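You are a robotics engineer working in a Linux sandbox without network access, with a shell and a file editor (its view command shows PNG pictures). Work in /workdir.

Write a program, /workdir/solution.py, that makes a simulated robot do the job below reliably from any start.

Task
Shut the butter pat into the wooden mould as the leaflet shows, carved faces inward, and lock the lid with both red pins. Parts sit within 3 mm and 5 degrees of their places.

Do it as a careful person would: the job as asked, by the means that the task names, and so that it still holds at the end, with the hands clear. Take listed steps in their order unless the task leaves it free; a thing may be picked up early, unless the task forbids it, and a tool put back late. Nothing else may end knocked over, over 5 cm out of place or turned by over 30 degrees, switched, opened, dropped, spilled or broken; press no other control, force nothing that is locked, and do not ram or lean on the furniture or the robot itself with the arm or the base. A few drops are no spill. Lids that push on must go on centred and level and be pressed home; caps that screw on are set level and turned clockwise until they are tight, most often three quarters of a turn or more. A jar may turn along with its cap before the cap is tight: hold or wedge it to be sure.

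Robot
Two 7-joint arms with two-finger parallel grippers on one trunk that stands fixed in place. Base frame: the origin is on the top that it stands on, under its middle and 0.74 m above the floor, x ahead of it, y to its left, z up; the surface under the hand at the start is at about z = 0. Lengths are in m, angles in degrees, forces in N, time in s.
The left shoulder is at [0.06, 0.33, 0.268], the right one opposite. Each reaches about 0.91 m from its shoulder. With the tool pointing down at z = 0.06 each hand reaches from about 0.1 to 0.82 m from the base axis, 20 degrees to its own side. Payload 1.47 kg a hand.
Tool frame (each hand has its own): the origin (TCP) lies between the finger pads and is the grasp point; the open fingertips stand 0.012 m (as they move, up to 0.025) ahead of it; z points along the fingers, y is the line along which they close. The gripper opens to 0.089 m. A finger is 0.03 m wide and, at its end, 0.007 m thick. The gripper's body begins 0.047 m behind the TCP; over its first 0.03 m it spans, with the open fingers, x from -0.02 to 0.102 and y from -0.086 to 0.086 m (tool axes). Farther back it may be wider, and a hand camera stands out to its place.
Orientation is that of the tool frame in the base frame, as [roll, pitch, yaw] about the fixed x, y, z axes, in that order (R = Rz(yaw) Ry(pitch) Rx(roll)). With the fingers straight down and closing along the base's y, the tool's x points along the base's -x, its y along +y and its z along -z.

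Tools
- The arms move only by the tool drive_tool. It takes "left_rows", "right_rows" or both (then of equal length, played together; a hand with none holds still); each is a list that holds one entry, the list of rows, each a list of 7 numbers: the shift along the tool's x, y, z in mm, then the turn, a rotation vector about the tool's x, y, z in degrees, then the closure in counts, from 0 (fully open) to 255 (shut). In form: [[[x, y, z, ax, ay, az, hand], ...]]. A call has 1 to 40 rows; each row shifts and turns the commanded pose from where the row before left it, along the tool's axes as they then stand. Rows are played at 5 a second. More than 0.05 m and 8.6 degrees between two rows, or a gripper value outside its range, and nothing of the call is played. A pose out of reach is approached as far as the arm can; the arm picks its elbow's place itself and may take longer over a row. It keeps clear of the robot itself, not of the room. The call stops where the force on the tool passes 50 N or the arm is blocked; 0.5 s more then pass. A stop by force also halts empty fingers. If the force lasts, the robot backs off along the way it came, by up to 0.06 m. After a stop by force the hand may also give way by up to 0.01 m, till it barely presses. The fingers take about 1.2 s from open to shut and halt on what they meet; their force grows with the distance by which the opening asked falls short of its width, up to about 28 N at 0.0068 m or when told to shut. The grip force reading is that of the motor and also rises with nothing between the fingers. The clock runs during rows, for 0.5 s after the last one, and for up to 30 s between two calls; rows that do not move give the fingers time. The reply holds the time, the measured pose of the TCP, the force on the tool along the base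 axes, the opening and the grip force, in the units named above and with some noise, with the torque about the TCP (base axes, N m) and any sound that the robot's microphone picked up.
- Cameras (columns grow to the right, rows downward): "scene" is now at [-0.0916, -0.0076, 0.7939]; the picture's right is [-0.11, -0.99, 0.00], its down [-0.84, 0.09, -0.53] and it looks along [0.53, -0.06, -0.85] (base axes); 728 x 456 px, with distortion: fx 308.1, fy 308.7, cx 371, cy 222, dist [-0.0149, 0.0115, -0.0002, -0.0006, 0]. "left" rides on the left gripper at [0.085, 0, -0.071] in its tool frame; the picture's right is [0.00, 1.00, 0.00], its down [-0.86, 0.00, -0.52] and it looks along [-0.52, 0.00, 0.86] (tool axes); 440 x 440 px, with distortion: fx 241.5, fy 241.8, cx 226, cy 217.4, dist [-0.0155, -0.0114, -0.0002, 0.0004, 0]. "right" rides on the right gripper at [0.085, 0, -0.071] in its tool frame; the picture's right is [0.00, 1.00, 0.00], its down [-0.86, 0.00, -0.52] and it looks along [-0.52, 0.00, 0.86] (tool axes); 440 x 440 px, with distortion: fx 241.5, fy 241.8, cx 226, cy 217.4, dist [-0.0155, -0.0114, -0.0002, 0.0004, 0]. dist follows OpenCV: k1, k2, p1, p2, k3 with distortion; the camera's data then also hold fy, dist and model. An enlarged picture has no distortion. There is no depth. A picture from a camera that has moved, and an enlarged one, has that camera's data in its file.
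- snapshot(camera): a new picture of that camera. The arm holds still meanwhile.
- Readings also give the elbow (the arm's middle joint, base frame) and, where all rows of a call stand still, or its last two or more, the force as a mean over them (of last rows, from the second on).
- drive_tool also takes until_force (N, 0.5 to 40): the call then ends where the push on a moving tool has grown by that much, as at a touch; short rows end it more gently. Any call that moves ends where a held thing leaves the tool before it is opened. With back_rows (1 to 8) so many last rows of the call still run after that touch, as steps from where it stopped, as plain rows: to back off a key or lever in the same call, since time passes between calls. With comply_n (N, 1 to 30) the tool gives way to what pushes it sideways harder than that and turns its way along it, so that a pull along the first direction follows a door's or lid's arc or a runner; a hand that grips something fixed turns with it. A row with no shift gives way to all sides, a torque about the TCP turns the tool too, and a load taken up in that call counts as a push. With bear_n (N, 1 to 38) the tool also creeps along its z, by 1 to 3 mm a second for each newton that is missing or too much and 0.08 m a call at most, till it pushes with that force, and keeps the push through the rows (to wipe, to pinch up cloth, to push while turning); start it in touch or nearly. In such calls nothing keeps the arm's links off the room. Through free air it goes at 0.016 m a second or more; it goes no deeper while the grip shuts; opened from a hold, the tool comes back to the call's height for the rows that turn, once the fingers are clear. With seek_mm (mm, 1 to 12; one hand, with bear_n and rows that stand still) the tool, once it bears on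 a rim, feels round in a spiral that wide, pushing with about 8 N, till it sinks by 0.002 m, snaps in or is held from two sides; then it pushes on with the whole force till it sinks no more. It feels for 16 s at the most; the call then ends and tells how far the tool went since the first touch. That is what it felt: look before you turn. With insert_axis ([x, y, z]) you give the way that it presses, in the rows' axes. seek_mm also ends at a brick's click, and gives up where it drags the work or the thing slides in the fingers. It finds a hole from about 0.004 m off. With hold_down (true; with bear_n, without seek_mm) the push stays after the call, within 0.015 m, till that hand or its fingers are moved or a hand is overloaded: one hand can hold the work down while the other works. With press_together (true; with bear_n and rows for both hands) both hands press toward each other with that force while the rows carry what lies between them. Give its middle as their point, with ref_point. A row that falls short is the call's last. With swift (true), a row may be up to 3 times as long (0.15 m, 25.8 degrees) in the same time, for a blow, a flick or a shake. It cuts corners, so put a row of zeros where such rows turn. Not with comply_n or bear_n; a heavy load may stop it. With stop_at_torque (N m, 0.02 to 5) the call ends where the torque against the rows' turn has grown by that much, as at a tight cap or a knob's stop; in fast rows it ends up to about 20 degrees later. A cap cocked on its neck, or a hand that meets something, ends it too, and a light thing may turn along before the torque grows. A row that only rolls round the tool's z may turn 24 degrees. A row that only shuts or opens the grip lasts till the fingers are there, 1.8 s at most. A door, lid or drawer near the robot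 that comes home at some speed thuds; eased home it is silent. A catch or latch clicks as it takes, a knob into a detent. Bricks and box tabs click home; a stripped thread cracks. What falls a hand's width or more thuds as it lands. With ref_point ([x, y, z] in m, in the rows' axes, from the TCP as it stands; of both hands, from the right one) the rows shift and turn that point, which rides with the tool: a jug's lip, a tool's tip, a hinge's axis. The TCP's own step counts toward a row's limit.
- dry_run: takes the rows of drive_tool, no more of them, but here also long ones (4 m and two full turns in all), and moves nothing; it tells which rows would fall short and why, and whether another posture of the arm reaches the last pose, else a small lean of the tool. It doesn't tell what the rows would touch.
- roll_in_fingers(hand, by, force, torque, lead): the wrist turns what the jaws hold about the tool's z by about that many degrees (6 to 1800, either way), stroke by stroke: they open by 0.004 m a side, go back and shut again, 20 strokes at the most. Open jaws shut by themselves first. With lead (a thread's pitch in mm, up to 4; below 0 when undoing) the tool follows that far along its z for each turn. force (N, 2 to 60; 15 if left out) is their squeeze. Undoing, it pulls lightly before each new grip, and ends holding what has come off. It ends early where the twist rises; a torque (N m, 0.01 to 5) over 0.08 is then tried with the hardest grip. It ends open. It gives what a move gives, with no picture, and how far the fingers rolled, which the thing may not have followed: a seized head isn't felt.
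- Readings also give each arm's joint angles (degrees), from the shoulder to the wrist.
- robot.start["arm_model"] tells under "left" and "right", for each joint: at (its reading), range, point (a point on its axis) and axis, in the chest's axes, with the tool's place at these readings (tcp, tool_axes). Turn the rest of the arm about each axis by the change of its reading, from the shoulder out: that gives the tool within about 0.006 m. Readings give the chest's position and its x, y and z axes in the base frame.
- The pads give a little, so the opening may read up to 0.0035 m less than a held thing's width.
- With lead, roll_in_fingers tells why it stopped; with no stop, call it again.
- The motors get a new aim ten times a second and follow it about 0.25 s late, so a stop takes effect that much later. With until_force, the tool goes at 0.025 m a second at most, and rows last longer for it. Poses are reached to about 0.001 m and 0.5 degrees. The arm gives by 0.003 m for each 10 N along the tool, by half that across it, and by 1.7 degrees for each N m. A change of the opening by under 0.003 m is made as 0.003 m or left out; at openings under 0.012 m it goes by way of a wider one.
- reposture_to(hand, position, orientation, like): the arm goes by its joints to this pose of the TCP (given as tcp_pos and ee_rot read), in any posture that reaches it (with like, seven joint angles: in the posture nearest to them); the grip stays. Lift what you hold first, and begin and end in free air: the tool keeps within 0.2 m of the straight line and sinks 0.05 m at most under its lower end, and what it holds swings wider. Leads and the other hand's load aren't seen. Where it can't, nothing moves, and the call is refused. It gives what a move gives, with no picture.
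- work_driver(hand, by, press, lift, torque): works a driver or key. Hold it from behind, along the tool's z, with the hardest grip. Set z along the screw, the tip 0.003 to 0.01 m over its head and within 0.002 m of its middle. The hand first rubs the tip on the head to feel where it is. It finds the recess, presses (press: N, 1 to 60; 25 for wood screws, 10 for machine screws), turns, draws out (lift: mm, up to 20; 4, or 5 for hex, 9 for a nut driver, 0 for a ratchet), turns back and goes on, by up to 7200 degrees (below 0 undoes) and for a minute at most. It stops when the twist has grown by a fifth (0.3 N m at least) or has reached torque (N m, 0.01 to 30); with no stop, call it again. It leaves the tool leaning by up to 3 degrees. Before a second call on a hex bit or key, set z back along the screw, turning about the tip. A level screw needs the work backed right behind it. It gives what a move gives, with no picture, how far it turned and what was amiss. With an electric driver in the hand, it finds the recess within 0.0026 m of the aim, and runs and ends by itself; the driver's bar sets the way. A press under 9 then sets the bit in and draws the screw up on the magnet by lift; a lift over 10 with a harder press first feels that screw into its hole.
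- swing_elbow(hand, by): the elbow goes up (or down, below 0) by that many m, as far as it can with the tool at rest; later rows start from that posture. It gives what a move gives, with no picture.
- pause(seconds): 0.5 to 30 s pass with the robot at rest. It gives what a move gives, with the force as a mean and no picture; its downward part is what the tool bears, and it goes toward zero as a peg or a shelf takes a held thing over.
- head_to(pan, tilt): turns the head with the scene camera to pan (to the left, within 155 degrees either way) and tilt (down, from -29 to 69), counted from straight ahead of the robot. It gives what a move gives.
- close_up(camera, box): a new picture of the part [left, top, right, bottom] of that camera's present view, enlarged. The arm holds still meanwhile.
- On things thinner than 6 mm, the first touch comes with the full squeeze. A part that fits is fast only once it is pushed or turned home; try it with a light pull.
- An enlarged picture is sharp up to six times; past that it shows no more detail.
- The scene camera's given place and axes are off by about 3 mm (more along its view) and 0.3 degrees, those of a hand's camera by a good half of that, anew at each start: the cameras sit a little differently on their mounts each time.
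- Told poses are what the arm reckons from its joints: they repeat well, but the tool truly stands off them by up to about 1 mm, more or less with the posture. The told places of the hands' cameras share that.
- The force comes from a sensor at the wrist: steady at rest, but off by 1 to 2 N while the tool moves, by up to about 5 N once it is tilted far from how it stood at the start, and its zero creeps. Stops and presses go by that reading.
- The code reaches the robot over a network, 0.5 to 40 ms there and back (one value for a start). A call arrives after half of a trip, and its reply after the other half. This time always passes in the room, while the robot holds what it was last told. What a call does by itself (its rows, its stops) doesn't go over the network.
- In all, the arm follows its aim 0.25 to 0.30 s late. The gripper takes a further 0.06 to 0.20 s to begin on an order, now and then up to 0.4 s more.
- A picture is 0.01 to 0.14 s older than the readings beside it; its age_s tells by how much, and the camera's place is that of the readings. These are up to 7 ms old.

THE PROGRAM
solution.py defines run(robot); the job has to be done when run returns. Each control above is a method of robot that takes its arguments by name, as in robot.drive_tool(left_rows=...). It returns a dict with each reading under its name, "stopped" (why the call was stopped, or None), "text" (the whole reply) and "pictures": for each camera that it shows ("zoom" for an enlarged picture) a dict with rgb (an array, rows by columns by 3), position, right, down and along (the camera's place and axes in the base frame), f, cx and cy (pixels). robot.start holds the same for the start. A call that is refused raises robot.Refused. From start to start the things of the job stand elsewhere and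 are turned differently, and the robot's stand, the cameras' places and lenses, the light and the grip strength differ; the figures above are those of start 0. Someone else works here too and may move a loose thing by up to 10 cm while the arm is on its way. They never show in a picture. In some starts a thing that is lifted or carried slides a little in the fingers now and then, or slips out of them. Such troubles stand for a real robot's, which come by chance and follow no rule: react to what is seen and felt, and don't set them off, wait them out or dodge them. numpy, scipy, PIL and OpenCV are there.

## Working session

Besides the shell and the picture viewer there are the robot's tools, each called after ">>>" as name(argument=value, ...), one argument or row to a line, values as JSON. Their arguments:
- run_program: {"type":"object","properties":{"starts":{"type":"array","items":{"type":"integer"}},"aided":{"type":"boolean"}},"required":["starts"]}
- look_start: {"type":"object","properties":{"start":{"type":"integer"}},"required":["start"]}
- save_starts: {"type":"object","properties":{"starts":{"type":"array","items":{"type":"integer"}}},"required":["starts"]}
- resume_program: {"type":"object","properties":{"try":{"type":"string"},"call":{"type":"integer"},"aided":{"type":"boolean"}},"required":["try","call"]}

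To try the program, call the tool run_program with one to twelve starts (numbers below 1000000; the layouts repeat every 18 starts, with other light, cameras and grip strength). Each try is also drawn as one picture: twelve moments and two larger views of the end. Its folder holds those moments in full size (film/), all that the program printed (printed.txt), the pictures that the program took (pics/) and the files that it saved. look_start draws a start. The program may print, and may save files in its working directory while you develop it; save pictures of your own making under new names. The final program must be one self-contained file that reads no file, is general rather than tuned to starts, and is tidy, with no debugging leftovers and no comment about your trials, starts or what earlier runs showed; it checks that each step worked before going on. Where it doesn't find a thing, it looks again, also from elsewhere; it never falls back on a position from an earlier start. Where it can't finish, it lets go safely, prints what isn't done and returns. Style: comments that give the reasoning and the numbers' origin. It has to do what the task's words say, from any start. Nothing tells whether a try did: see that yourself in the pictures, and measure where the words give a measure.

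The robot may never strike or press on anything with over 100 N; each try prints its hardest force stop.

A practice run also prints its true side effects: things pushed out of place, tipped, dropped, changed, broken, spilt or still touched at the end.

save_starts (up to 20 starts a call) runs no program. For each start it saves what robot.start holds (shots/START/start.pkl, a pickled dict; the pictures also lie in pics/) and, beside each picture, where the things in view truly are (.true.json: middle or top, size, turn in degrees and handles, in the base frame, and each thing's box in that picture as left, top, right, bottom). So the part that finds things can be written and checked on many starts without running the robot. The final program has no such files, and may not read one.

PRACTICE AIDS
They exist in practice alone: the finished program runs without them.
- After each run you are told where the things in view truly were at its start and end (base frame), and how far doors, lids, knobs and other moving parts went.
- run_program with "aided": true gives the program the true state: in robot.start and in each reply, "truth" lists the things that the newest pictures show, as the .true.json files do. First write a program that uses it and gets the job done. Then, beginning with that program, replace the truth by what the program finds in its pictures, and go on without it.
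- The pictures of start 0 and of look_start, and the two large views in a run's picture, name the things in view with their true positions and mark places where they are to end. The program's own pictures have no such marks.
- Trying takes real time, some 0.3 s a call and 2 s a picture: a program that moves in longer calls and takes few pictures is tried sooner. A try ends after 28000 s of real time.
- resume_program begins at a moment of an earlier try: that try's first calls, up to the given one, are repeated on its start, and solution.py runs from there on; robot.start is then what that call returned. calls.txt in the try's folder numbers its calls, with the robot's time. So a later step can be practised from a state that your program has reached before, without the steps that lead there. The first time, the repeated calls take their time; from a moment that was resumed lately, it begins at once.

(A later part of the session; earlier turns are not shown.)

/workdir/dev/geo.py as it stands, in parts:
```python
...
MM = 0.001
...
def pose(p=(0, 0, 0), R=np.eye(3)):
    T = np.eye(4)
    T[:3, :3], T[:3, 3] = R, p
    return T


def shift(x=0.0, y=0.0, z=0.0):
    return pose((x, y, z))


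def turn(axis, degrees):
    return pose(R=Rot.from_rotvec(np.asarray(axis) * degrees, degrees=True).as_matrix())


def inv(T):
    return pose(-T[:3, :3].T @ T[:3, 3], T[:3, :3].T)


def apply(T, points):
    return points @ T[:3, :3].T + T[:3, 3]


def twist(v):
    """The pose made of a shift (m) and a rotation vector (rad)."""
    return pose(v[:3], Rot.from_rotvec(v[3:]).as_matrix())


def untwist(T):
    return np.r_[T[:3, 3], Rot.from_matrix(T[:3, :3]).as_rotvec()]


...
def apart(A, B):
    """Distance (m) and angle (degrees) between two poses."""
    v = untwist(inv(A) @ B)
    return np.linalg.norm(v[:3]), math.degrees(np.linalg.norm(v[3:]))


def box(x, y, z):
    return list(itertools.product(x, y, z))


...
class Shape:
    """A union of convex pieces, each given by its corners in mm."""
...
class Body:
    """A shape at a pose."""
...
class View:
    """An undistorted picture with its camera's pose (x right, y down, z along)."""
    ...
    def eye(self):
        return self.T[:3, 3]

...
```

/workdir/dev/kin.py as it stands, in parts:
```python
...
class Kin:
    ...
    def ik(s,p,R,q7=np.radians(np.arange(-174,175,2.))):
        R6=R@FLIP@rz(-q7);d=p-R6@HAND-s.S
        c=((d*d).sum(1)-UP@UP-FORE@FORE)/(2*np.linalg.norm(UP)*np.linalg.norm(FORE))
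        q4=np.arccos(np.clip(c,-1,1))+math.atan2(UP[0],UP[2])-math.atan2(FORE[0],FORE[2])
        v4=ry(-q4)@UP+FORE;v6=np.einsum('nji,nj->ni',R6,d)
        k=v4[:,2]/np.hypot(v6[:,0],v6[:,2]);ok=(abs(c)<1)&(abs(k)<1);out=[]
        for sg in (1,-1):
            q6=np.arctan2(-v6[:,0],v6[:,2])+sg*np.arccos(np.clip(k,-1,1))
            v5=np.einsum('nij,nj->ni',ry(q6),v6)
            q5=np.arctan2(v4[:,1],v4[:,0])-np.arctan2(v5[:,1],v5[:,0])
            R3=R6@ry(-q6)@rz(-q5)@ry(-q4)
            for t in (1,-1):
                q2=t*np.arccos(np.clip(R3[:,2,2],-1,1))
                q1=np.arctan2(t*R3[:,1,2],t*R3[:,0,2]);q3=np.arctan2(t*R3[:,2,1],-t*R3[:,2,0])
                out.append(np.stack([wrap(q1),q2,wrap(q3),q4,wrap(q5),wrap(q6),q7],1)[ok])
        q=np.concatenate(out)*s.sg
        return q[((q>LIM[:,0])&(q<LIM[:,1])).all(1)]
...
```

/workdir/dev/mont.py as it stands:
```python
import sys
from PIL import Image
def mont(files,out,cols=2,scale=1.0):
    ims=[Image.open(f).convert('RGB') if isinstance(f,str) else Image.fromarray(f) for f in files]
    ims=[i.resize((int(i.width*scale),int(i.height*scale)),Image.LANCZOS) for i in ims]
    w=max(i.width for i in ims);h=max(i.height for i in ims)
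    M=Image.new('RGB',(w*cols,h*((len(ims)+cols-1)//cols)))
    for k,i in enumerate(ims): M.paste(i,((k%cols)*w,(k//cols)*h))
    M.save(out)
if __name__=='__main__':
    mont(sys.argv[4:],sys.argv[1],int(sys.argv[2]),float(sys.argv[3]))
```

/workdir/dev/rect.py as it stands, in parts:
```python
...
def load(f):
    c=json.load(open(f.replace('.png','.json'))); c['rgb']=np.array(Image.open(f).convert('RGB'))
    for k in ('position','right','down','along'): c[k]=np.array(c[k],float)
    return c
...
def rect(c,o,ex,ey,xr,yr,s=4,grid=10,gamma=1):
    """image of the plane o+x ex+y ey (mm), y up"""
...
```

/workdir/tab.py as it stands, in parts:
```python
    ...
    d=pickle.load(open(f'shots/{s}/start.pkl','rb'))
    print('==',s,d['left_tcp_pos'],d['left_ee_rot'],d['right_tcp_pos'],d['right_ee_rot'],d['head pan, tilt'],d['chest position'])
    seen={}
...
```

```bash
cd /workdir; cat > dev/arm.py <<'E'
from geo import *
import functools


# ---------------------------------------------------------------------------------------------
# The hand (mm, tool frame), measured in pictures taken by the other hand's camera
# ---------------------------------------------------------------------------------------------

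WIDEST = 88.7 * MM


def mirrored(pieces, axis):
    flip = np.where(np.arange(3) == axis, -1, 1)
    return list(pieces) + [np.array(piece) * flip for piece in pieces]


def fingertip(opening):
    """How far the fingertips stand ahead of the TCP: they swing on 55 mm links."""
    return math.sqrt((55 * MM) ** 2 - (opening / 2 - 9 * MM) ** 2) - 30 * MM


def hand_pieces(opening):
    h, t = opening / 2 / MM, fingertip(opening) / MM
    knee_y, knee_z = np.interp(h, (5, 13, 27, 44), (55, 61, 74, 86)), np.interp(h, (5, 13, 27, 44), (-40, -44, -52, -66))

    def link(half_width, outline):
        return [(x, y, z) for x in (-half_width, half_width) for y, z in outline]

    finger = [box((-16, 16), (h, h + 7), (t - 42, t)),
              box((-8, 8), (h + 7, h + 13), (t - 42, t - 10)),
              link(14, [(h + 1, t - 42), (h + 16, t - 40), (h + 19, t - 46), (40, -58), (10, -58)]),
              link(9, [(h + 17, t - 42), (h + 10, t - 52), (knee_y, knee_z), (knee_y - 10, knee_z - 16)])]
    return mirrored(finger, 1) + [box((-24, 32), (-53, 53), (-150, -45))]


@functools.lru_cache(None)
def hand_shape(opening_mm):
    """What the hand hides from its own camera."""
    return Shape(hand_pieces(opening_mm * MM), spacing=None)


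@functools.lru_cache(None)
def hand_points(opening_mm):
    """Points, 4 mm apart, on the edges of the hand with its camera, for checks of close fits."""
    extras = [box((73, 106), (-20, 20), (-100, -62)), box((-58, -24), (-19, 19), (-118, -79))]
    points = []
    for piece in hand_pieces(opening_mm * MM) + extras:
        hull = ConvexHull(np.array(piece) * MM)
        for i, j in {tuple(sorted(e)) for s in hull.simplices for e in itertools.combinations(s, 2)}:
            a, b = hull.points[[i, j]]
            points.append(np.linspace(a, b, 2 + int(np.linalg.norm(b - a) / (4 * MM))))
    points = np.unique(np.concatenate(points).round(5), axis=0)
    return points[points[:, 2] > -0.12]


def hand_gap(T, opening, bodies):
    """The least distance between the hand at T and the bodies or the table."""
    points = apply(T, hand_points(round(opening / MM)))
    gap = points[:, 2].min()
    for body in bodies:
        local = apply(inv(body.T), points)
        local = local[((local > body.shape.corners.min(0) - 0.02) & (local < body.shape.corners.max(0) + 0.02)).all(1)]
        if len(local):
            gap = min(gap, body.shape.distance(local).min())
    return min(gap, 0.02)


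# ---------------------------------------------------------------------------------------------
# The arms: kinematics, postures and paths
# ---------------------------------------------------------------------------------------------

# robot.start["arm_model"] turned back to all joints at zero, where the arm points straight up
# and its joints turn about z and y by turns. The left arm is the right one's mirror image.
UPPER_ARM, FOREARM, WRIST = np.array([[52.5, 0, 293], [-77.5, 0, 342.5], [-76, 0, 247]]) * MM
TOOL_AT_ZERO = np.diag([-1.0, -1, 1])

# Balls that fill the links, laid over the scene camera's pictures: link, centre from the
# shoulder, elbow or wrist (mm, link axes), radius.
LINK_BALLS = np.array([
    (0, 0, 0, -235, 65), (0, 0, 0, -165, 55), (0, 0, 0, -100, 55), (0, 0, 0, -45, 55), (0, 0, 10, 0, 58),
    (1, 0, 85, 0, 54), (1, 0, 85, 55, 50), (1, 0, 80, 110, 54), (1, 0, 10, 115, 56), (1, 0, 0, 170, 52),
    (2, -45, 0, -70, 52), (2, -15, 0, -20, 56), (2, 0, 0, 10, 52),
    (3, 0, -80, 0, 52), (3, -38, -80, 42, 50), (3, -72, -75, 80, 50), (3, -77, -5, 85, 52), (3, -77, 0, 140, 47),
    (4, 0, 0, -150, 46), (4, 0, 0, -100, 46), (4, 0, 25, -55, 48), (4, 0, 45, 0, 46),
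    (5, 0, -25, 0, 48), (5, -40, -15, 0, 48), (5, -76, 0, 5, 50), (5, -76, 0, 60, 45)], float)
# The head's post and neck (x, y, z, radius; m).
NECK = np.array([(0, 0, z, 0.06) for z in (0.02, 0.1, 0.18, 0.26, 0.34)]
                + [(-0.025 * k, 0, 0.34 + 0.09 * k, 0.06) for k in range(1, 5)] + [(-0.11, 0, 0.8, 0.1)])
# Out to the side and high up, the shoulder's bulge to the rear: clear of the view and of the other arm.
PARKED = np.radians([90, -15, -165, 75, 0, 92, 0])


def about(axis, angle):
    c, s, o = np.cos(angle), np.sin(angle), np.zeros_like(angle)
    rows = [c, o, s, o, o + 1, o, -s, o, c] if axis == "y" else [c, -s, o, s, c, o, o, o, o + 1]
    return np.stack(rows, -1).reshape(np.shape(angle) + (3, 3))


def ball_gaps(a, b):
    """Distances between two sets of balls (..., n, 4) and (..., m, 4)."""
    squares = (a[..., :3] ** 2).sum(-1)[..., None] + (b[..., :3] ** 2).sum(-1)[..., None, :] \
        - 2 * a[..., :3] @ np.swapaxes(b[..., :3], -1, -2)
    return np.sqrt(np.maximum(squares, 0)) - a[..., 3:] - b[..., None, :, 3]


def between(A, B, step, degrees):
    """Poses on the straight way from A (left out) to B."""
    way = untwist(inv(A) @ B)
    count = max(1, math.ceil(max(np.linalg.norm(way[:3]) / step, np.linalg.norm(way[3:]) / math.radians(degrees)) - 1e-6))
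    return [A @ twist(way * k / count) for k in range(1, count + 1)]


class Chain:
    """One arm's geometry. Postures are arrays (..., 7) in radians."""

    def __init__(self, name, start):
        side = 1 if name == "right" else -1
        model = start["arm_model"][name]
        self.shoulder = np.array(start["chest position"]) + model["point"][0]
        self.sense = np.array([side, 1, side, 1, side, 1, side])
        self.limits = np.radians(model["range"])
        self.limits[3, 1] = math.radians(170)      # here the forearm meets the upper arm
        self.link = LINK_BALLS[:, 0].astype(int)
        self.centres = LINK_BALLS[:, 1:4] * [1, side, 1] * MM

    def frames(self, q):
        q = q * self.sense
        R = list(itertools.accumulate((about("zy"[i % 2], q[..., i]) for i in range(7)), np.matmul))
        elbow = self.shoulder + R[2] @ UPPER_ARM
        wrist = elbow + R[3] @ FOREARM
        origins = [self.shoulder + 0 * elbow] * 3 + [elbow, wrist, wrist, wrist + R[5] @ WRIST]
        return np.stack(R, -3), np.stack(origins, -2)

    def tool(self, q):
        R, origins = self.frames(q)
        return pose(origins[6], R[6] @ TOOL_AT_ZERO)

    def jacobian(self, R, origins):
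        axes = np.stack([R[..., i, :, 2 - i % 2] for i in range(7)], -2) * self.sense[:, None]
        return np.swapaxes(np.concatenate([np.cross(axes, origins[..., 6:, :] - origins), axes], -1), -1, -2)

    def solve(self, T):
        """All postures that reach T, with the last joint in steps of 2 degrees."""
        q7 = np.radians(np.arange(-174, 175, 2.0))
        R6 = T[:3, :3] @ TOOL_AT_ZERO @ about("z", -q7)
        span = T[:3, 3] - R6 @ WRIST - self.shoulder
        a, b = np.linalg.norm(UPPER_ARM), np.linalg.norm(FOREARM)
        bend = ((span ** 2).sum(1) - a * a - b * b) / (2 * a * b)
        q4 = np.arccos(bend.clip(-1, 1)) + math.atan2(*UPPER_ARM[::2]) - math.atan2(*FOREARM[::2])
        span4, span6 = about("y", -q4) @ UPPER_ARM + FOREARM, np.einsum("nji,nj->ni", R6, span)
        lean = span4[:, 2] / np.hypot(span6[:, 0], span6[:, 2])
        found = []
        for wrist_way, shoulder_way in itertools.product((1, -1), repeat=2):
            q6 = np.arctan2(-span6[:, 0], span6[:, 2]) + wrist_way * np.arccos(lean.clip(-1, 1))
            span5 = np.einsum("nij,nj->ni", about("y", q6), span6)
            q5 = np.arctan2(span4[:, 1], span4[:, 0]) - np.arctan2(span5[:, 1], span5[:, 0])
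            R3 = shoulder_way * R6 @ about("y", -q6) @ about("z", -q5) @ about("y", -q4)
            q1, q3 = np.arctan2(R3[:, 1, 2], R3[:, 0, 2]), np.arctan2(R3[:, 2, 1], -R3[:, 2, 0])
            q2 = shoulder_way * np.arccos((shoulder_way * R3[:, 2, 2]).clip(-1, 1))
            found.append(np.stack([q1, q2, q3, q4, q5, q6, q7], 1)[(abs(bend) < 1) & (abs(lean) < 1)])
        q = (np.concatenate(found) * self.sense + np.pi) % (2 * np.pi) - np.pi
        return q[self.play(q) > 0]

    def follow(self, q, T):
        """The postures that drive_tool ends in: it moves the joints as little as it can."""
        for _ in range(3):
            R, origins = self.frames(q)
            error = np.c_[T[:3, 3] - origins[:, 6],
                          Rot.from_matrix(T[:3, :3] @ np.swapaxes(R[:, 6] @ TOOL_AT_ZERO, 1, 2)).as_rotvec()]
            J = self.jacobian(R, origins)
            Jt = np.swapaxes(J, 1, 2)
            q = q + (Jt @ np.linalg.solve(J @ Jt + 1e-5 * np.eye(6), error[..., None]))[..., 0]
        return q, np.linalg.norm(error, axis=1) < 2e-3

    def play(self, q):
        """Degrees left to the nearest joint limit."""
        return np.degrees(np.minimum(q - self.limits[:, 0], self.limits[:, 1] - q).min(-1))

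    def strain(self, q):
        """0 for an easy posture; grows near limits and singular postures, and with a low elbow."""
        R, origins = self.frames(q)
        ease = np.linalg.svd(self.jacobian(R, origins) * np.array([[1], [1], [1], [0.3], [0.3], [0.3]]), compute_uv=False)[..., -1]
        play = self.play(q)
        strain = (np.maximum(0, 25 - play) / 12) ** 2 + (np.maximum(0, 0.09 - ease) / 0.035) ** 2 \
            + (np.maximum(0, 0.42 - origins[..., 3, 2]) / 0.1) ** 2 + 0.1 * (q[..., 2] ** 2 + q[..., 4] ** 2)
        return np.where((play > 3) & (ease > 0.025), strain, np.inf)

    def balls(self, q, carried):
        """The links' balls, then those that ride on the tool, in the base frame."""
        R, origins = self.frames(q)
        anchor = np.array([0, 0, 3, 3, 4, 4])[self.link]
        links = origins[..., anchor, :] + (R[..., self.link, :, :] @ self.centres[..., None])[..., 0]
        riding = origins[..., 6:, :] + carried[:, :3] @ np.swapaxes(R[..., 6, :, :] @ TOOL_AT_ZERO, -1, -2)
        centres = np.concatenate([links, riding], -2)
        radii = np.r_[LINK_BALLS[:, 4] * MM, carried[:, 3]]
        return np.concatenate([centres, np.broadcast_to(radii[:, None], centres.shape[:-1] + (1,))], -1)

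    def self_gap(self, balls):
        """The least distance between links that aren't neighbours, and to the neck."""
        link = np.r_[self.link, np.full(balls.shape[-2] - len(self.link), 7)]
        gaps = ball_gaps(balls, balls[..., :len(self.link), :])
        gaps = np.where(link[:, None] - self.link >= 3, gaps, 1)
        return np.minimum(gaps.min((-1, -2)), ball_gaps(balls, NECK).min((-1, -2)))


def hand_balls(opening):
    h = opening / 2 / MM
    one_side = [(0, h + 5, 6, 25), (0, h + 12, -22, 22), (0, h + 32, -48, 24), (4, 25, -75, 42)]
    middle = [(0, 0, -130, 52), (88, 0, -80, 27), (52, 0, -108, 16), (-42, 0, -98, 28)]
    return np.concatenate(mirrored([one_side], 1)[:1] + [np.array(one_side) * [1, -1, 1, 1], middle]) * MM


def room_gap(balls, bodies):
    """The least distance of each set of balls from the table and the bodies."""
    gaps = balls[..., 2] - balls[..., 3]
    for body in bodies:
        near = np.linalg.norm(balls[..., :3] - apply(body.T, body.shape.middle), axis=-1) < body.shape.radius + 0.12
        if near.any():
            distance = body.shape.distance(apply(inv(body.T), balls[near][:, :3])) - balls[near][:, 3]
            gaps[near] = np.minimum(gaps[near], distance)
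    return gaps.min(-1)
E
sed -i 's/np.concatenate(mirrored(\[one_side\], 1)\[:1\] + \[np.array(one_side) \* \[1, -1, 1, 1\], middle\])/np.concatenate([one_side, np.array(one_side) * [1, -1, 1, 1], middle])/' dev/arm.py
python3 - <<'E'
import sys,pickle,time; sys.path.insert(0,'dev')
from arm import *
np.set_printoptions(precision=3,suppress=True,linewidth=150)
d=pickle.load(open('shots/1/start.pkl','rb'));c=Chain('right',d);hb=hand_balls(.0887)
T=c.tool(PARKED);print(T[:3,3],T[:3,2],len(hand_points(20)))
for q in ([35.4, -72.9, -11.2, 169.3, -11.0, 83.7, -146.9],[22.9, -72.6, 2.8, 169.1, -14.2, 52.1, -149.9],[32.1, -26.9, -0.3, 127.4, -0.1, 79.6, -58.0],[95.3, -42.5, -59.0, 143.3, 51.8, 26.6, 79.2],[173.3, -115.8, -47.5, 128.5, -87.0, 137.7, -175.2],np.degrees(PARKED)):
    q=np.radians(q);print(c.self_gap(c.balls(q,hb)),c.strain(q))
for r in (.13,.15,.17,.19,.21,.24,.27,.3,.4,.5,.6,.65,.68,.7,.72):
    out=[]
    for yaw in (0,90,-90,180):
        T=shift(.06+r,-.33,.08)@turn(Z,yaw)@turn(X,180);t=time.time();Q=c.solve(T)
        if len(Q)==0: out.append('-');continue
        s=c.strain(Q);g=c.self_gap(c.balls(Q,hb));s=np.where(g>0.012,s,np.inf);i=s.argmin()
        out.append(f'{s[i]:.1f} g{g[i]*1000:.0f} {np.degrees(Q[i]).round().astype(int).tolist()}' if np.isfinite(s[i]) else 'x')
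    print(r,' | '.join(out))
print(time.time()-t)
E
```

```text
[ 0.187 -0.85   0.37 ] [ 0.058  0.042 -0.997] 1775
0.0015521809797775302 inf
0.048594679303172544 inf
0.048594679303172544 3.0461741978670857e-06
0.048594679303172544 0.18777348837460206
0.03265917772425013 inf
0.04859467930317407 2.455712172075983
0.13 x | x | x | x
0.15 3.1 g26 [33, -19, -25, 162, 166, -36, -160] | x | x | x
0.17 2.7 g46 [46, -17, -37, 159, 163, -36, -156] | 2.7 g18 [46, -17, -37, 159, 163, -36, 114] | 2.7 g18 [46, -17, -37, 159, 163, -36, -66] | x
0.19 2.2 g49 [84, -34, -65, 159, 136, -46, -122] | 2.2 g38 [84, -34, -65, 159, 136, -46, 148] | 2.2 g38 [84, -34, -65, 159, 136, -46, -32] | 2.2 g21 [84, -34, -65, 159, 136, -46, 58]
0.21 1.6 g49 [92, -38, -72, 156, 130, -50, -118] | 1.6 g49 [92, -38, -72, 156, 130, -50, 152] | 1.6 g49 [92, -38, -72, 156, 130, -50, -28] | 1.6 g40 [92, -38, -72, 156, 130, -50, 62]
0.24 0.9 g49 [100, -40, -79, 151, 127, -52, -118] | 0.9 g49 [100, -40, -79, 151, 127, -52, 152] | 0.9 g49 [100, -40, -79, 151, 127, -52, -28] | 0.9 g49 [100, -40, -79, 151, 127, -52, 62]
0.27 0.6 g42 [-108, -59, 82, 147, -114, -68, 108] | 0.6 g42 [-108, -59, 82, 147, -114, -68, 18] | 0.6 g42 [108, -59, -82, 147, 114, -68, -18] | 0.6 g42 [-108, -59, 82, 147, -114, -68, -72]
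0.3 0.6 g39 [112, -61, -86, 141, 112, -71, -110] | 0.6 g39 [-112, -62, 86, 141, -112, -71, 20] | 0.6 g39 [112, -61, -86, 141, 112, -71, -20] | 0.6 g39 [112, -61, -86, 141, 112, -71, 70]
0.4 0.0 g49 [0, 2, 0, 143, 0, 36, 0] | 0.0 g49 [0, 2, 0, 143, 0, 36, -90] | 0.0 g49 [0, 2, 0, 143, 0, 36, 90] | 0.3 g49 [-87, 33, 87, 139, -47, 49, -146]
0.5 0.0 g49 [0, 18, 0, 121, 0, 42, 0] | 0.0 g49 [0, 18, 0, 121, 0, 42, -90] | 0.0 g49 [0, 18, 0, 121, 0, 42, 90] | 0.2 g49 [-60, 38, 65, 118, -44, 53, -150]
0.6 0.0 g49 [0, 34, 0, 94, 0, 51, 0] | 0.0 g49 [0, 34, 0, 94, 0, 51, -90] | 0.0 g49 [0, 34, 0, 94, 0, 51, 90] | 0.2 g49 [-44, 53, 60, 91, -49, 65, -152]
0.65 0.0 g49 [0, 44, 0, 77, 0, 58, 0] | 0.0 g49 [0, 44, 0, 77, 0, 58, -90] | 0.0 g49 [0, 44, 0, 77, 0, 58, 90] | 0.5 g49 [-37, 63, 63, 74, -56, 74, -154]
0.68 0.5 g49 [0, 52, 0, 64, 0, 64, 0] | 0.5 g49 [0, 52, 0, 64, 0, 64, -90] | 0.5 g49 [0, 52, 0, 64, 0, 64, 90] | 1.5 g49 [-29, 67, 61, 61, -56, 78, -158]
0.7 1.5 g49 [0, 58, 0, 53, 0, 69, 0] | 1.5 g49 [0, 58, 0, 53, 0, 69, -90] | 1.5 g49 [0, 58, 0, 53, 0, 69, 90] | 3.2 g49 [-25, 75, 69, 49, -65, 85, -160]
0.72 x | x | x | x
0.0027964115142822266
```

```bash
cd /workdir; cat > dev/rig.py <<'E'
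from arm import *


class Trouble(Exception):
    """A step didn't work."""


# The hand camera's pose in the tool frame, from the robot's description.
CAMERA = pose((0.085, 0, -0.071), Rot.from_matrix([[0, -0.8565, -0.5162], [1, 0, 0], [0, -0.5162, 0.8565]]).as_matrix())


class Arm(Chain):
    """One arm: its latest readings and its moves."""

    def __init__(self, rig, name):
        super().__init__(name, rig.robot.start)
        self.rig, self.name = rig, name
        self.note(rig.robot.start)
        self.aim = self.T               # the commanded pose, from which rows are counted
        self.closure = 0
        self.load = None                # what the hand holds: a Body in the tool frame
        self.lens = CAMERA              # the camera's pose as told, and its correction
        self.correction = np.eye(4)

    def note(self, reply):
        def read(key):
            return np.array(reply[f"{self.name}_{key}"], float)

        self.T = pose(read("tcp_pos"), Rot.from_euler("xyz", read("ee_rot"), degrees=True).as_matrix())
        self.q = np.radians(read("joint angles"))
        self.opening, self.squeeze = float(read("opening")), float(read("finger_force"))
        self.force = read("wrist_force")

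    @property
    def other(self):
        return next(arm for arm in self.rig.arms if arm is not self)

    def riders(self, opening=None, load=None):
        """Balls in the tool frame for the hand and for a load."""
        balls = hand_balls(self.opening if opening is None else opening)
        if load is not None:
            points = apply(load.T, load.shape.points[::len(load.shape.points) // 40])
            balls = np.r_[balls, np.c_[points, np.full(len(points), 8 * MM)]]
        return balls

    def standing(self):
        return self.balls(self.q, self.riders(load=self.load))

    # ----- straight moves

    def rows(self, poses):
        steps = [untwist(inv(A) @ B) for A, B in zip([self.aim] + poses, poses)]
        return [[*map(float, v[:3] / MM), *map(float, np.degrees(v[3:])), self.closure] for v in steps]

    def drive(self, poses, **options):
        """One row for each pose. Returns why the robot stopped, or None."""
        for i in range(0, len(poses), 40):
            part = poses[i:i + 40]
            reply = self.rig.call("drive_tool", **{f"{self.name}_rows": [self.rows(part)]}, **options)
            distance, angle = apart(self.T, part[-1])
            self.aim = self.T if reply["stopped"] or distance > 4 * MM or angle > 2 else part[-1]
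            if reply["stopped"]:
                return reply["stopped"]
        return None

    def move(self, T, step=0.025, **options):
        return self.drive(between(self.aim, T, step, 7), **options)

    def set_opening(self, opening):
        self.closure = int(round(255 * (1 - min(opening, WIDEST) / WIDEST)))
        return self.drive([self.aim])

    # ----- choosing postures

    def postures(self, poses, riders, bodies, keep=10):
        """Postures at poses[0] from which the straight ways through the other poses are free,
        with their costs, cheapest first. The other arm counts as parked."""
        path = [poses[0]] + [T for A, B in zip(poses, poses[1:]) for T in between(A, B, 0.04, 12)]
        parked = self.other.balls(PARKED, hand_balls(WIDEST))

        def cost(q):
            balls = self.balls(q, riders)
            links = balls[:, 10:len(LINK_BALLS)]
            gap = np.minimum.reduce([self.self_gap(balls), ball_gaps(balls, parked).min((1, 2)) - 0.005,
                                     self.rig.gap(links, bodies) - 0.005])
            return np.where(gap > 0.01, self.strain(q) + (np.maximum(0, 0.04 - gap) / 0.02) ** 2, np.inf)

        q = self.solve(path[-1])
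        if len(q) == 0:
            return []
        q = q[np.argsort(self.strain(q))[:160]]
        worst = cost(q)
        chosen = []
        for i in np.argsort(worst):
            if np.isfinite(worst[i]) and len(chosen) < keep and all(abs(q[i] - q[j]).max() > 0.35 for j in chosen):
                chosen.append(i)
        q, worst = q[chosen], worst[chosen]
        for T in path[-2::-1]:
            if len(q) == 0:
                return []
            q, reached = self.follow(q, T)
            worst = np.maximum(worst, np.where(reached, cost(q), np.inf))
            q, worst = q[np.isfinite(worst)], worst[np.isfinite(worst)]
        return [(worst[i], q[i]) for i in np.argsort(worst)]

    # ----- free moves by the joints

    def route(self, goal, bodies):
        """Postures to pass on the way to `goal`, found by growing random trees from both ends."""
        riders, other = self.riders(load=self.load), self.other.standing()

        def gap(q):
            balls = self.balls(q, riders)
            return np.minimum.reduce([self.self_gap(balls) + 0.005, ball_gaps(balls, other).min((1, 2)) - 0.01,
                                      self.rig.gap(balls[:, 10:], bodies)])

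        ends = np.array([self.q, goal])
        allowed = np.minimum(gap(ends) - 0.003, 0.025)
        lean = max(0.9 if self.load else 1.7, *(np.arccos(-self.frames(ends)[0][:, 6, 2, 2]) + 0.15))

        def free(a, b):
            q = np.linspace(a, b, 2 + int(abs(b - a).max() / 0.035))
            # Ends that are closer to something than 25 mm may be left at that distance.
            needed = np.minimum(0.025, (allowed + 0.05 * abs(q[:, None] - ends).max(2)).min(1))
            return (-self.frames(q)[0][:, 6, 2, 2] > math.cos(lean)).all() and (gap(q) > needed).all()

        if free(*ends):
            return [goal]
        random = np.random.default_rng(0)
        trees = [[ends[0]], [ends[1]]], [[None], [None]]
        for attempt in range(1500):
            side = attempt % 2
            nodes, others = trees[0][side], trees[0][1 - side]
            wish = ends[0] + random.random() * (ends[1] - ends[0]) + random.normal(0, 0.25 + attempt / 1200, 7)
            wish = wish.clip(self.limits[:, 0] + 0.1, self.limits[:, 1] - 0.1)
            near = int(np.linalg.norm(np.array(nodes) - wish, axis=1).argmin())
            new = nodes[near] + (wish - nodes[near]) * min(1, 0.6 / abs(wish - nodes[near]).max())
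            if not free(nodes[near], new):
                continue
            nodes.append(new)
            trees[1][side].append(near)
            meet = int(np.linalg.norm(np.array(others) - new, axis=1).argmin())
            if free(new, others[meet]):
                halves = []
                for tree, i in ((0, meet if side else len(nodes) - 1), (1, len(nodes) - 1 if side else meet)):
                    halves.append([])
                    while i is not None:
                        halves[-1].append(trees[0][tree][i])
                        i = trees[1][tree][i]
                way, short = halves[0][::-1] + halves[1], []
                while len(way) > 1:
                    way = way[next(k for k in range(len(way) - 1, 0, -1) if k == 1 or free(way[0], way[k])):]
                    short.append(way[0])
                return short
        return None

    def legs(self, a, b):
        """Splits a joint move till each leg keeps to reposture_to's corridor with room to spare."""
        places = self.frames(np.linspace(a, b, 15))[1][:, 6]
        straight = np.linspace(places[0], places[-1], 15)
        if np.linalg.norm(places - straight, axis=1).max() < 0.14 and places[:, 2].min() > straight[:, 2].min() - 0.035:
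            return [b]
        return self.legs(a, (a + b) / 2) + self.legs((a + b) / 2, b)

    def travel(self, goal, bodies):
        if abs(goal - self.q).max() < 0.02:
            return None
        route = self.route(goal, bodies)
        if route is None:
            raise Trouble(f"no free way for the {self.name} arm")
        for q in [leg for a, b in zip([self.q] + route, route) for leg in self.legs(a, b)]:
            T = self.tool(q)
            reply = self.rig.call("reposture_to", hand=self.name, position=T[:3, 3].tolist(), like=np.degrees(q).tolist(),
                                  orientation=Rot.from_matrix(T[:3, :3]).as_euler("xyz", degrees=True).tolist())
            self.aim = self.T if reply["stopped"] else T
            if reply["stopped"]:
                return reply["stopped"]
        return None

    # ----- pictures

    def look(self, points=None):
        """A picture from the hand's camera, enlarged round the points if there are any."""
        if points is None:
            picture = self.rig.call("snapshot", camera=self.name)["pictures"][self.name]
        else:
            lens = self.rig.robot.start["pictures"][self.name]
            picture = self.rig.close_up(self.name, lens, self.T @ CAMERA, points)
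        return View(picture, self.correction, [Body(hand_shape(round(self.opening / MM)), self.T)])


class Rig:
    """The robot with both arms."""

    def __init__(self, robot):
        self.robot = robot
        self.arms = [Arm(self, "left"), Arm(self, "right")]
        self.area = None                # the corners of the table's part that is known to be clear

    def call(self, control, **arguments):
        try:
            reply = getattr(self.robot, control)(**arguments)
        except self.robot.Refused as refusal:
            raise Trouble(f"{control} was refused: {refusal}") from None
        if "left_tcp_pos" in reply:
            for arm in self.arms:
                arm.note(reply)
        return reply

    def gap(self, balls, bodies):
        """Room round the balls. Where the cameras haven't surveyed, things up to 0.3 m tall may stand."""
        outside = 1.0 if self.area is None else np.maximum(self.area[0] - balls[..., :2], balls[..., :2] - self.area[1]).max(-1)
        return np.minimum(room_gap(balls, bodies), np.maximum(-outside, balls[..., 2] - 0.3 - balls[..., 3]).min(-1))

    def close_up(self, camera, lens, T, points):
        local = apply(inv(T), points)
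        uv = [lens["cx"], lens["cy"]] + lens["f"] * local[:, :2] / np.maximum(local[:, 2:], 0.02)
        size = np.array(lens["rgb"].shape[1::-1])
        low, high = uv.min(0).clip(0, size), uv.max(0).clip(0, size)
        half = size / 2 * np.clip(((high - low + 12) / size).max(), 1 / 6, 1)     # no more detail past 6 times
        middle = ((low + high) / 2).clip(half, size - half)
        corners = [int(v) for v in np.r_[middle - half, middle + half]]
        return self.call("close_up", camera=camera, box=corners)["pictures"]["zoom"]
E
cat > dev/build.py <<'E'
import sys,re
out=''
for f in sys.argv[1:]:
    s=open(f'/workdir/dev/{f}.py').read()
    s=re.sub(r'^from (geo|arm|rig|parts|see|job|shapes) import \*\n','',s,flags=re.M)
    out+=s.rstrip('\n')+'\n\n'
open('/workdir/solution.py','w').write(out.rstrip('\n')+'\n')
E
cat > dev/x1.py <<'E'
from rig import *
import time,pickle
def camera_pose(target,head,elev,dist,off=10):
    Rt=turn(Z,head)@turn(Y,-(59-elev+0))@turn(Z,180)@turn(X,180)
    ray=(Rt@CAMERA@turn(X,off))[:3,2]
    return pose(np.array(target)-ray*dist-Rt[:3,:3]@CAMERA[:3,3],Rt[:3,:3])
def run(robot):
    rig=Rig(robot);L,R=rig.arms;t0=time.time();log=[]
    things={}
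    def learn(r):
        tr=r.get('truth') or []
        for t in (tr['things'] if isinstance(tr,dict) else tr): things[(t['name'],tuple(t['centre']))]=t
    learn(robot.start)
    for a in rig.arms:
        a.move(shift(z=max(0,.37-a.T[2,3]))@a.T)
    print('up',time.time()-t0)
    for a in rig.arms:
        a.travel(PARKED,[]);print(a.name,np.degrees(a.q-PARKED).round(),time.time()-t0)
    r=rig.call('head_to',pan=0,tilt=60);print(list(r['pictures']),time.time()-t0)
    r=rig.call('snapshot',camera='scene');learn(r);log.append(('scene',r['pictures']['scene'],None,None));print(time.time()-t0)
    for b in ([130,100,400,330],[330,100,600,330],[240,40,500,240]):
        r=rig.call('close_up',camera='scene',box=b);log.append(('scenezoom',r['pictures']['zoom'],None,None));print(r['text'],r['pictures']['zoom']['rgb'].shape,time.time()-t0)
    th=list(things.values());print([t['name'] for t in th])
    bodies=[Body(Shape([box(*[(-s*500,s*500) for s in t['size']])],None),shift(*t['centre'])@turn(Z,t['yaw'])) for t in th]
    P=np.array([t['centre'][:2] for t in th]+[(0,.33),(0,-.33)]);rig.area=np.array([P.min(0)-.2,P.max(0)+.2])
    def named(n): return [t for t in th if t['name']==n]
    def shot(tag,t,heads,elev,dist,half):
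        c=np.array(t['centre'])
        for hd in heads:
            T=camera_pose(c,t['yaw']+hd,elev,dist)
            if hand_gap(T,WIDEST,bodies)<.02: print('tight',tag,hd);continue
            opts=[(cst+.15*abs(q-a.q).max()+(0 if abs(a.q-PARKED).max()>.2 else 1),a,q) for a in rig.arms for cst,q in a.postures([T],a.riders(),bodies)]
            if not opts: print('none',tag,hd);continue
            cst,a,q=min(opts,key=lambda o:o[0])
            try:
                a.other.travel(PARKED,bodies);st=a.travel(q,bodies)
            except Trouble as e: print('trouble',e);continue
            rig.call('pause',seconds=.5)
            pic=rig.close_up(a.name,robot.start['pictures'][a.name],a.T@CAMERA,c+np.array(box(*[(-h,h) for h in half]))@turn(Z,t['yaw'])[:3,:3].T)
            log.append((tag,pic,a.T,a.name));print(tag,hd,a.name,round(cst,1),st,abs(np.degrees(a.q-q)).max().round(),round(time.time()-t0))
        return a
    shot('base',named('butter mould base')[0],(60,120,-60,-120),50,.25,(.1,.06,.055))
    s=named('tall carved side');shot('tall',s[0],(50,130,-60),40,.24,(.06,.04,.035))
    s=named('low carved side');shot('low',s[1],(-50,-130,60),35,.24,(.06,.04,.035))
    shot('lid',named('mould lid')[0],(80,-80,10),50,.22,(.1,.05,.025))
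    shot('pin',named('locking pin')[0],(0,80,-70),50,.2,(.02,.04,.015))
    a=shot('butter',named('butter pat')[0],(0,120,-120),40,.21,(.03,.03,.025))
    # precision
    T0=shift(.33,-.1 if a is R else .1,.28)@turn(Z,90)@turn(X,180);a.travel(a.postures([T0],a.riders(),bodies)[0][1],bodies)
    rnd=np.random.default_rng(0)
    for step in (.025,.004,.002):
        for i in range(5):
            T=shift(*rnd.normal(0,.002,3))@T0@turn(Z,rnd.normal(0,.5))
            a.move(shift(z=step*3)@T);a.move(T,step=step*1.001);e=untwist(inv(T)@a.T);rig.call('pause',seconds=.5);e2=untwist(inv(T)@a.T)
            print(step,(e[:3]*1000).round(1),np.degrees(e[3:]).round(1),(e2[:3]*1000).round(1),round(time.time()-t0))
    pickle.dump((log,th),open('log.pkl','wb'))
E
python3 dev/build.py geo arm rig x1; python3 -c "import solution"
```

```text
(no output)
```

>>> run_program(
  starts=[19],
  aided=true,
)

```text
start 19: the program ran to its end; ended at 175 s after 142 calls; force stops 0; side effects: none; picture: runs/005_start19/film.png
truly, at the start (base frame, m): butter mould base middle [0.255, 0.103, 0.058], turned 31.0 degrees; tall carved side middle [0.361, 0.339, 0.044], turned -101.0 degrees; low carved side middle [0.302, 0.35, 0.04], turned -101.0 degrees; tall carved side middle [0.243, 0.362, 0.044], turned -101.0 degrees; low carved side middle [0.185, 0.374, 0.04], turned -101.0 degrees; butter pat middle [0.181, -0.175, 0.033], turned 62.0 degrees; mould lid middle [0.322, -0.288, 0.035], turned 81.0 degrees; locking pin middle [0.197, -0.251, 0.027], turned -88.0 degrees; locking pin middle [0.199, -0.316, 0.027], turned -88.0 degrees; slotted rack middle [0.273, 0.356, 0.011], turned -101.0 degrees; butter mould leaflet middle [0.552, -0.258,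 0.133], turned -91.0 degrees; butter board middle [0.261, -0.229, 0.013], turned -88.0 degrees
truly, at the end (base frame, m): butter mould base middle [0.255, 0.103, 0.058], turned 31.0 degrees; tall carved side middle [0.361, 0.339, 0.044], turned -101.0 degrees; low carved side middle [0.302, 0.35, 0.04], turned -101.0 degrees; tall carved side middle [0.243, 0.362, 0.044], turned -101.0 degrees; low carved side middle [0.185, 0.374, 0.04], turned -101.0 degrees; butter pat middle [0.181, -0.175, 0.033], turned 62.0 degrees; mould lid middle [0.322, -0.288, 0.035], turned 81.0 degrees; locking pin middle [0.197, -0.251, 0.027], turned -88.0 degrees; locking pin middle [0.199, -0.316, 0.027], turned -88.0 degrees; slotted rack middle [0.273, 0.356, 0.011], turned -101.0 degrees; butter board middle [0.261, -0.229, 0.013], turned -88.0 degrees
up 5.891683101654053
left [-7. -1.  8.  0. -2.  0.  1.] 18.03858494758606
right [-6. -1.  8.  0. -2. -0.  1.] 32.02218842506409
[] 35.46290636062622
37.498218297958374
1.97 times; it has an f, cx and cy of its own (453, 728, 3) 39.05505418777466
1.96 times; it has an f, cx and cy of its own (453, 728, 3) 40.58609342575073
2.26 times; it has an f, cx and cy of its own (453, 728, 3) 41.90941309928894
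['butter mould base', 'tall carved side', 'low carved side', 'tall carved side', 'low carved side', 'butter pat', 'mould lid', 'locking pin', 'locking pin', 'slotted rack', 'butter mould leaflet', 'butter board']
base 60 left 1.4 None 4.0 66
base 120 left 0.1 None 3.0 79
base -60 left 1.0 None 4.0 95
base -120 left 0.9 None 3.0 106
tall 50 left 0.9 None 1.0 116
tall 130 left 1.0 None 3.0 128
tall -60 left 0.4 None 1.0 143
low -50 left 0.4 None 1.0 150
low -130 right 1.4 None 2.0 187
none low 60
tight lid 80
lid -80 right 1.0 None 0.0 206
lid 10 right 0.9 None 1.0 218
pin 0 right 2.1 None 6.0 232
pin 80 left 3.2 None 1.0 269
pin -70 left 0.5 None 0.0 288
none butter 0
butter 120 left 0.1 None 1.0 295
butter -120 left 1.0 None 1.0 310
0.025 [-0.2 -0.5  0.5] [ 0.1 -0.1  0.1] [-0.3 -0.6  0.2] 327
0.025 [-0.  -0.2 -0.3] [ 0.1 -0.1 -0.3] [-0.1 -0.3 -0.6] 333
0.025 [-0.4  0.3 -0.1] [ 0.  -0.1  0.2] [-0.2  0.1 -0.1] 342
0.025 [-0.6 -0.1  0.2] [0.1 0.1 0.1] [-0.4 -0.2 -0.1] 347
0.025 [-0.5 -0.   0. ] [0.1 0.1 0.1] [-0.6 -0.1 -0.1] 354
0.004 [-0.5 -0.   0.5] [ 0.  -0.  -0.1] [-0.5 -0.1  0.3] 359
0.004 [-0.4 -0.  -0.5] [-0.   0.   0.2] [-0.4 -0.  -0.5] 364
0.004 [ 0.1 -0.1 -0. ] [-0.   0.  -0.3] [ 0.1 -0.1 -0.2] 370
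0.004 [-0.9  0.5  0.2] [-0.   0.1  0. ] [-0.9  0.5 -0.1] 374
0.004 [-0.5 -0.4 -0.2] [ 0. -0. -0.] [-0.5 -0.3 -0.4] 379
0.002 [-0.5  0.1 -0.1] [-0.  -0.   0.3] [-0.5  0.1 -0.2] 385
0.002 [-0.4  0.5 -0.1] [ 0.  -0.   0.1] [-0.5  0.3 -0.1] 390
0.002 [-0.6  0.3  0.2] [0. 0. 0.] [-0.5  0.3 -0.1] 395
0.002 [-0.2  0.3  0.2] [ 0. -0.  0.] [-0.1  0.3  0. ] 401
0.002 [-0.5  0.5  0.5] [-0.  0.  0.] [-0.4  0.4  0.3] 406
```

```bash
cd /workdir; head -40 runs/005*/printed.txt | cut -c1-200; ls runs/005*
```

```text
up 5.891683101654053
left [-7. -1.  8.  0. -2.  0.  1.] 18.03858494758606
right [-6. -1.  8.  0. -2. -0.  1.] 32.02218842506409
[] 35.46290636062622
37.498218297958374
1.97 times; it has an f, cx and cy of its own (453, 728, 3) 39.05505418777466
1.96 times; it has an f, cx and cy of its own (453, 728, 3) 40.58609342575073
2.26 times; it has an f, cx and cy of its own (453, 728, 3) 41.90941309928894
['butter mould base', 'tall carved side', 'low carved side', 'tall carved side', 'low carved side', 'butter pat', 'mould lid', 'locking pin', 'locking pin', 'slotted rack', 'butter mould leaflet', 'bu
base 60 left 1.4 None 4.0 66
base 120 left 0.1 None 3.0 79
base -60 left 1.0 None 4.0 95
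base -120 left 0.9 None 3.0 106
tall 50 left 0.9 None 1.0 116
tall 130 left 1.0 None 3.0 128
tall -60 left 0.4 None 1.0 143
low -50 left 0.4 None 1.0 150
low -130 right 1.4 None 2.0 187
none low 60
tight lid 80
lid -80 right 1.0 None 0.0 206
lid 10 right 0.9 None 1.0 218
pin 0 right 2.1 None 6.0 232
pin 80 left 3.2 None 1.0 269
pin -70 left 0.5 None 0.0 288
none butter 0
butter 120 left 0.1 None 1.0 295
butter -120 left 1.0 None 1.0 310
0.025 [-0.2 -0.5  0.5] [ 0.1 -0.1  0.1] [-0.3 -0.6  0.2] 327
0.025 [-0.  -0.2 -0.3] [ 0.1 -0.1 -0.3] [-0.1 -0.3 -0.6] 333
0.025 [-0.4  0.3 -0.1] [ 0.  -0.1  0.2] [-0.2  0.1 -0.1] 342
0.025 [-0.6 -0.1  0.2] [0.1 0.1 0.1] [-0.4 -0.2 -0.1] 347
0.025 [-0.5 -0.   0. ] [0.1 0.1 0.1] [-0.6 -0.1 -0.1] 354
0.004 [-0.5 -0.   0.5] [ 0.  -0.  -0.1] [-0.5 -0.1  0.3] 359
0.004 [-0.4 -0.  -0.5] [-0.   0.   0.2] [-0.4 -0.  -0.5] 364
0.004 [ 0.1 -0.1 -0. ] [-0.   0.  -0.3] [ 0.1 -0.1 -0.2] 370
0.004 [-0.9  0.5  0.2] [-0.   0.1  0. ] [-0.9  0.5 -0.1] 374
0.004 [-0.5 -0.4 -0.2] [ 0. -0. -0.] [-0.5 -0.3 -0.4] 379
0.002 [-0.5  0.1 -0.1] [-0.  -0.   0.3] [-0.5  0.1 -0.2] 385
0.002 [-0.4  0.5 -0.1] [ 0.  -0.   0.1] [-0.5  0.3 -0.1] 390
calls.txt
film
film.png
log.pkl
pics
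printed.txt
solution.py
```

```bash
cd /workdir
python3 - <<'E'
import sys,pickle; sys.path.insert(0,'dev')
from mont import mont
log,th=pickle.load(open('runs/005_start19/log.pkl','rb'))
print([(i,l[0],l[3]) for i,l in enumerate(log)])
mont([l[1]['rgb'] for l in log[8:]],'pics/a.png',4)
mont([l[1]['rgb'] for l in log[:4]],'pics/b.png',2)
E
```

```text
[(0, 'scene', None), (1, 'scenezoom', None), (2, 'scenezoom', None), (3, 'scenezoom', None), (4, 'base', 'left'), (5, 'base', 'left'), (6, 'base', 'left'), (7, 'base', 'left'), (8, 'tall', 'left'), (9, 'tall', 'left'), (10, 'tall', 'left'), (11, 'low', 'left'), (12, 'low', 'right'), (13, 'lid', 'right'), (14, 'lid', 'right'), (15, 'pin', 'right'), (16, 'pin', 'left'), (17, 'pin', 'left'), (18, 'butter', 'left'), (19, 'butter', 'left')]
```

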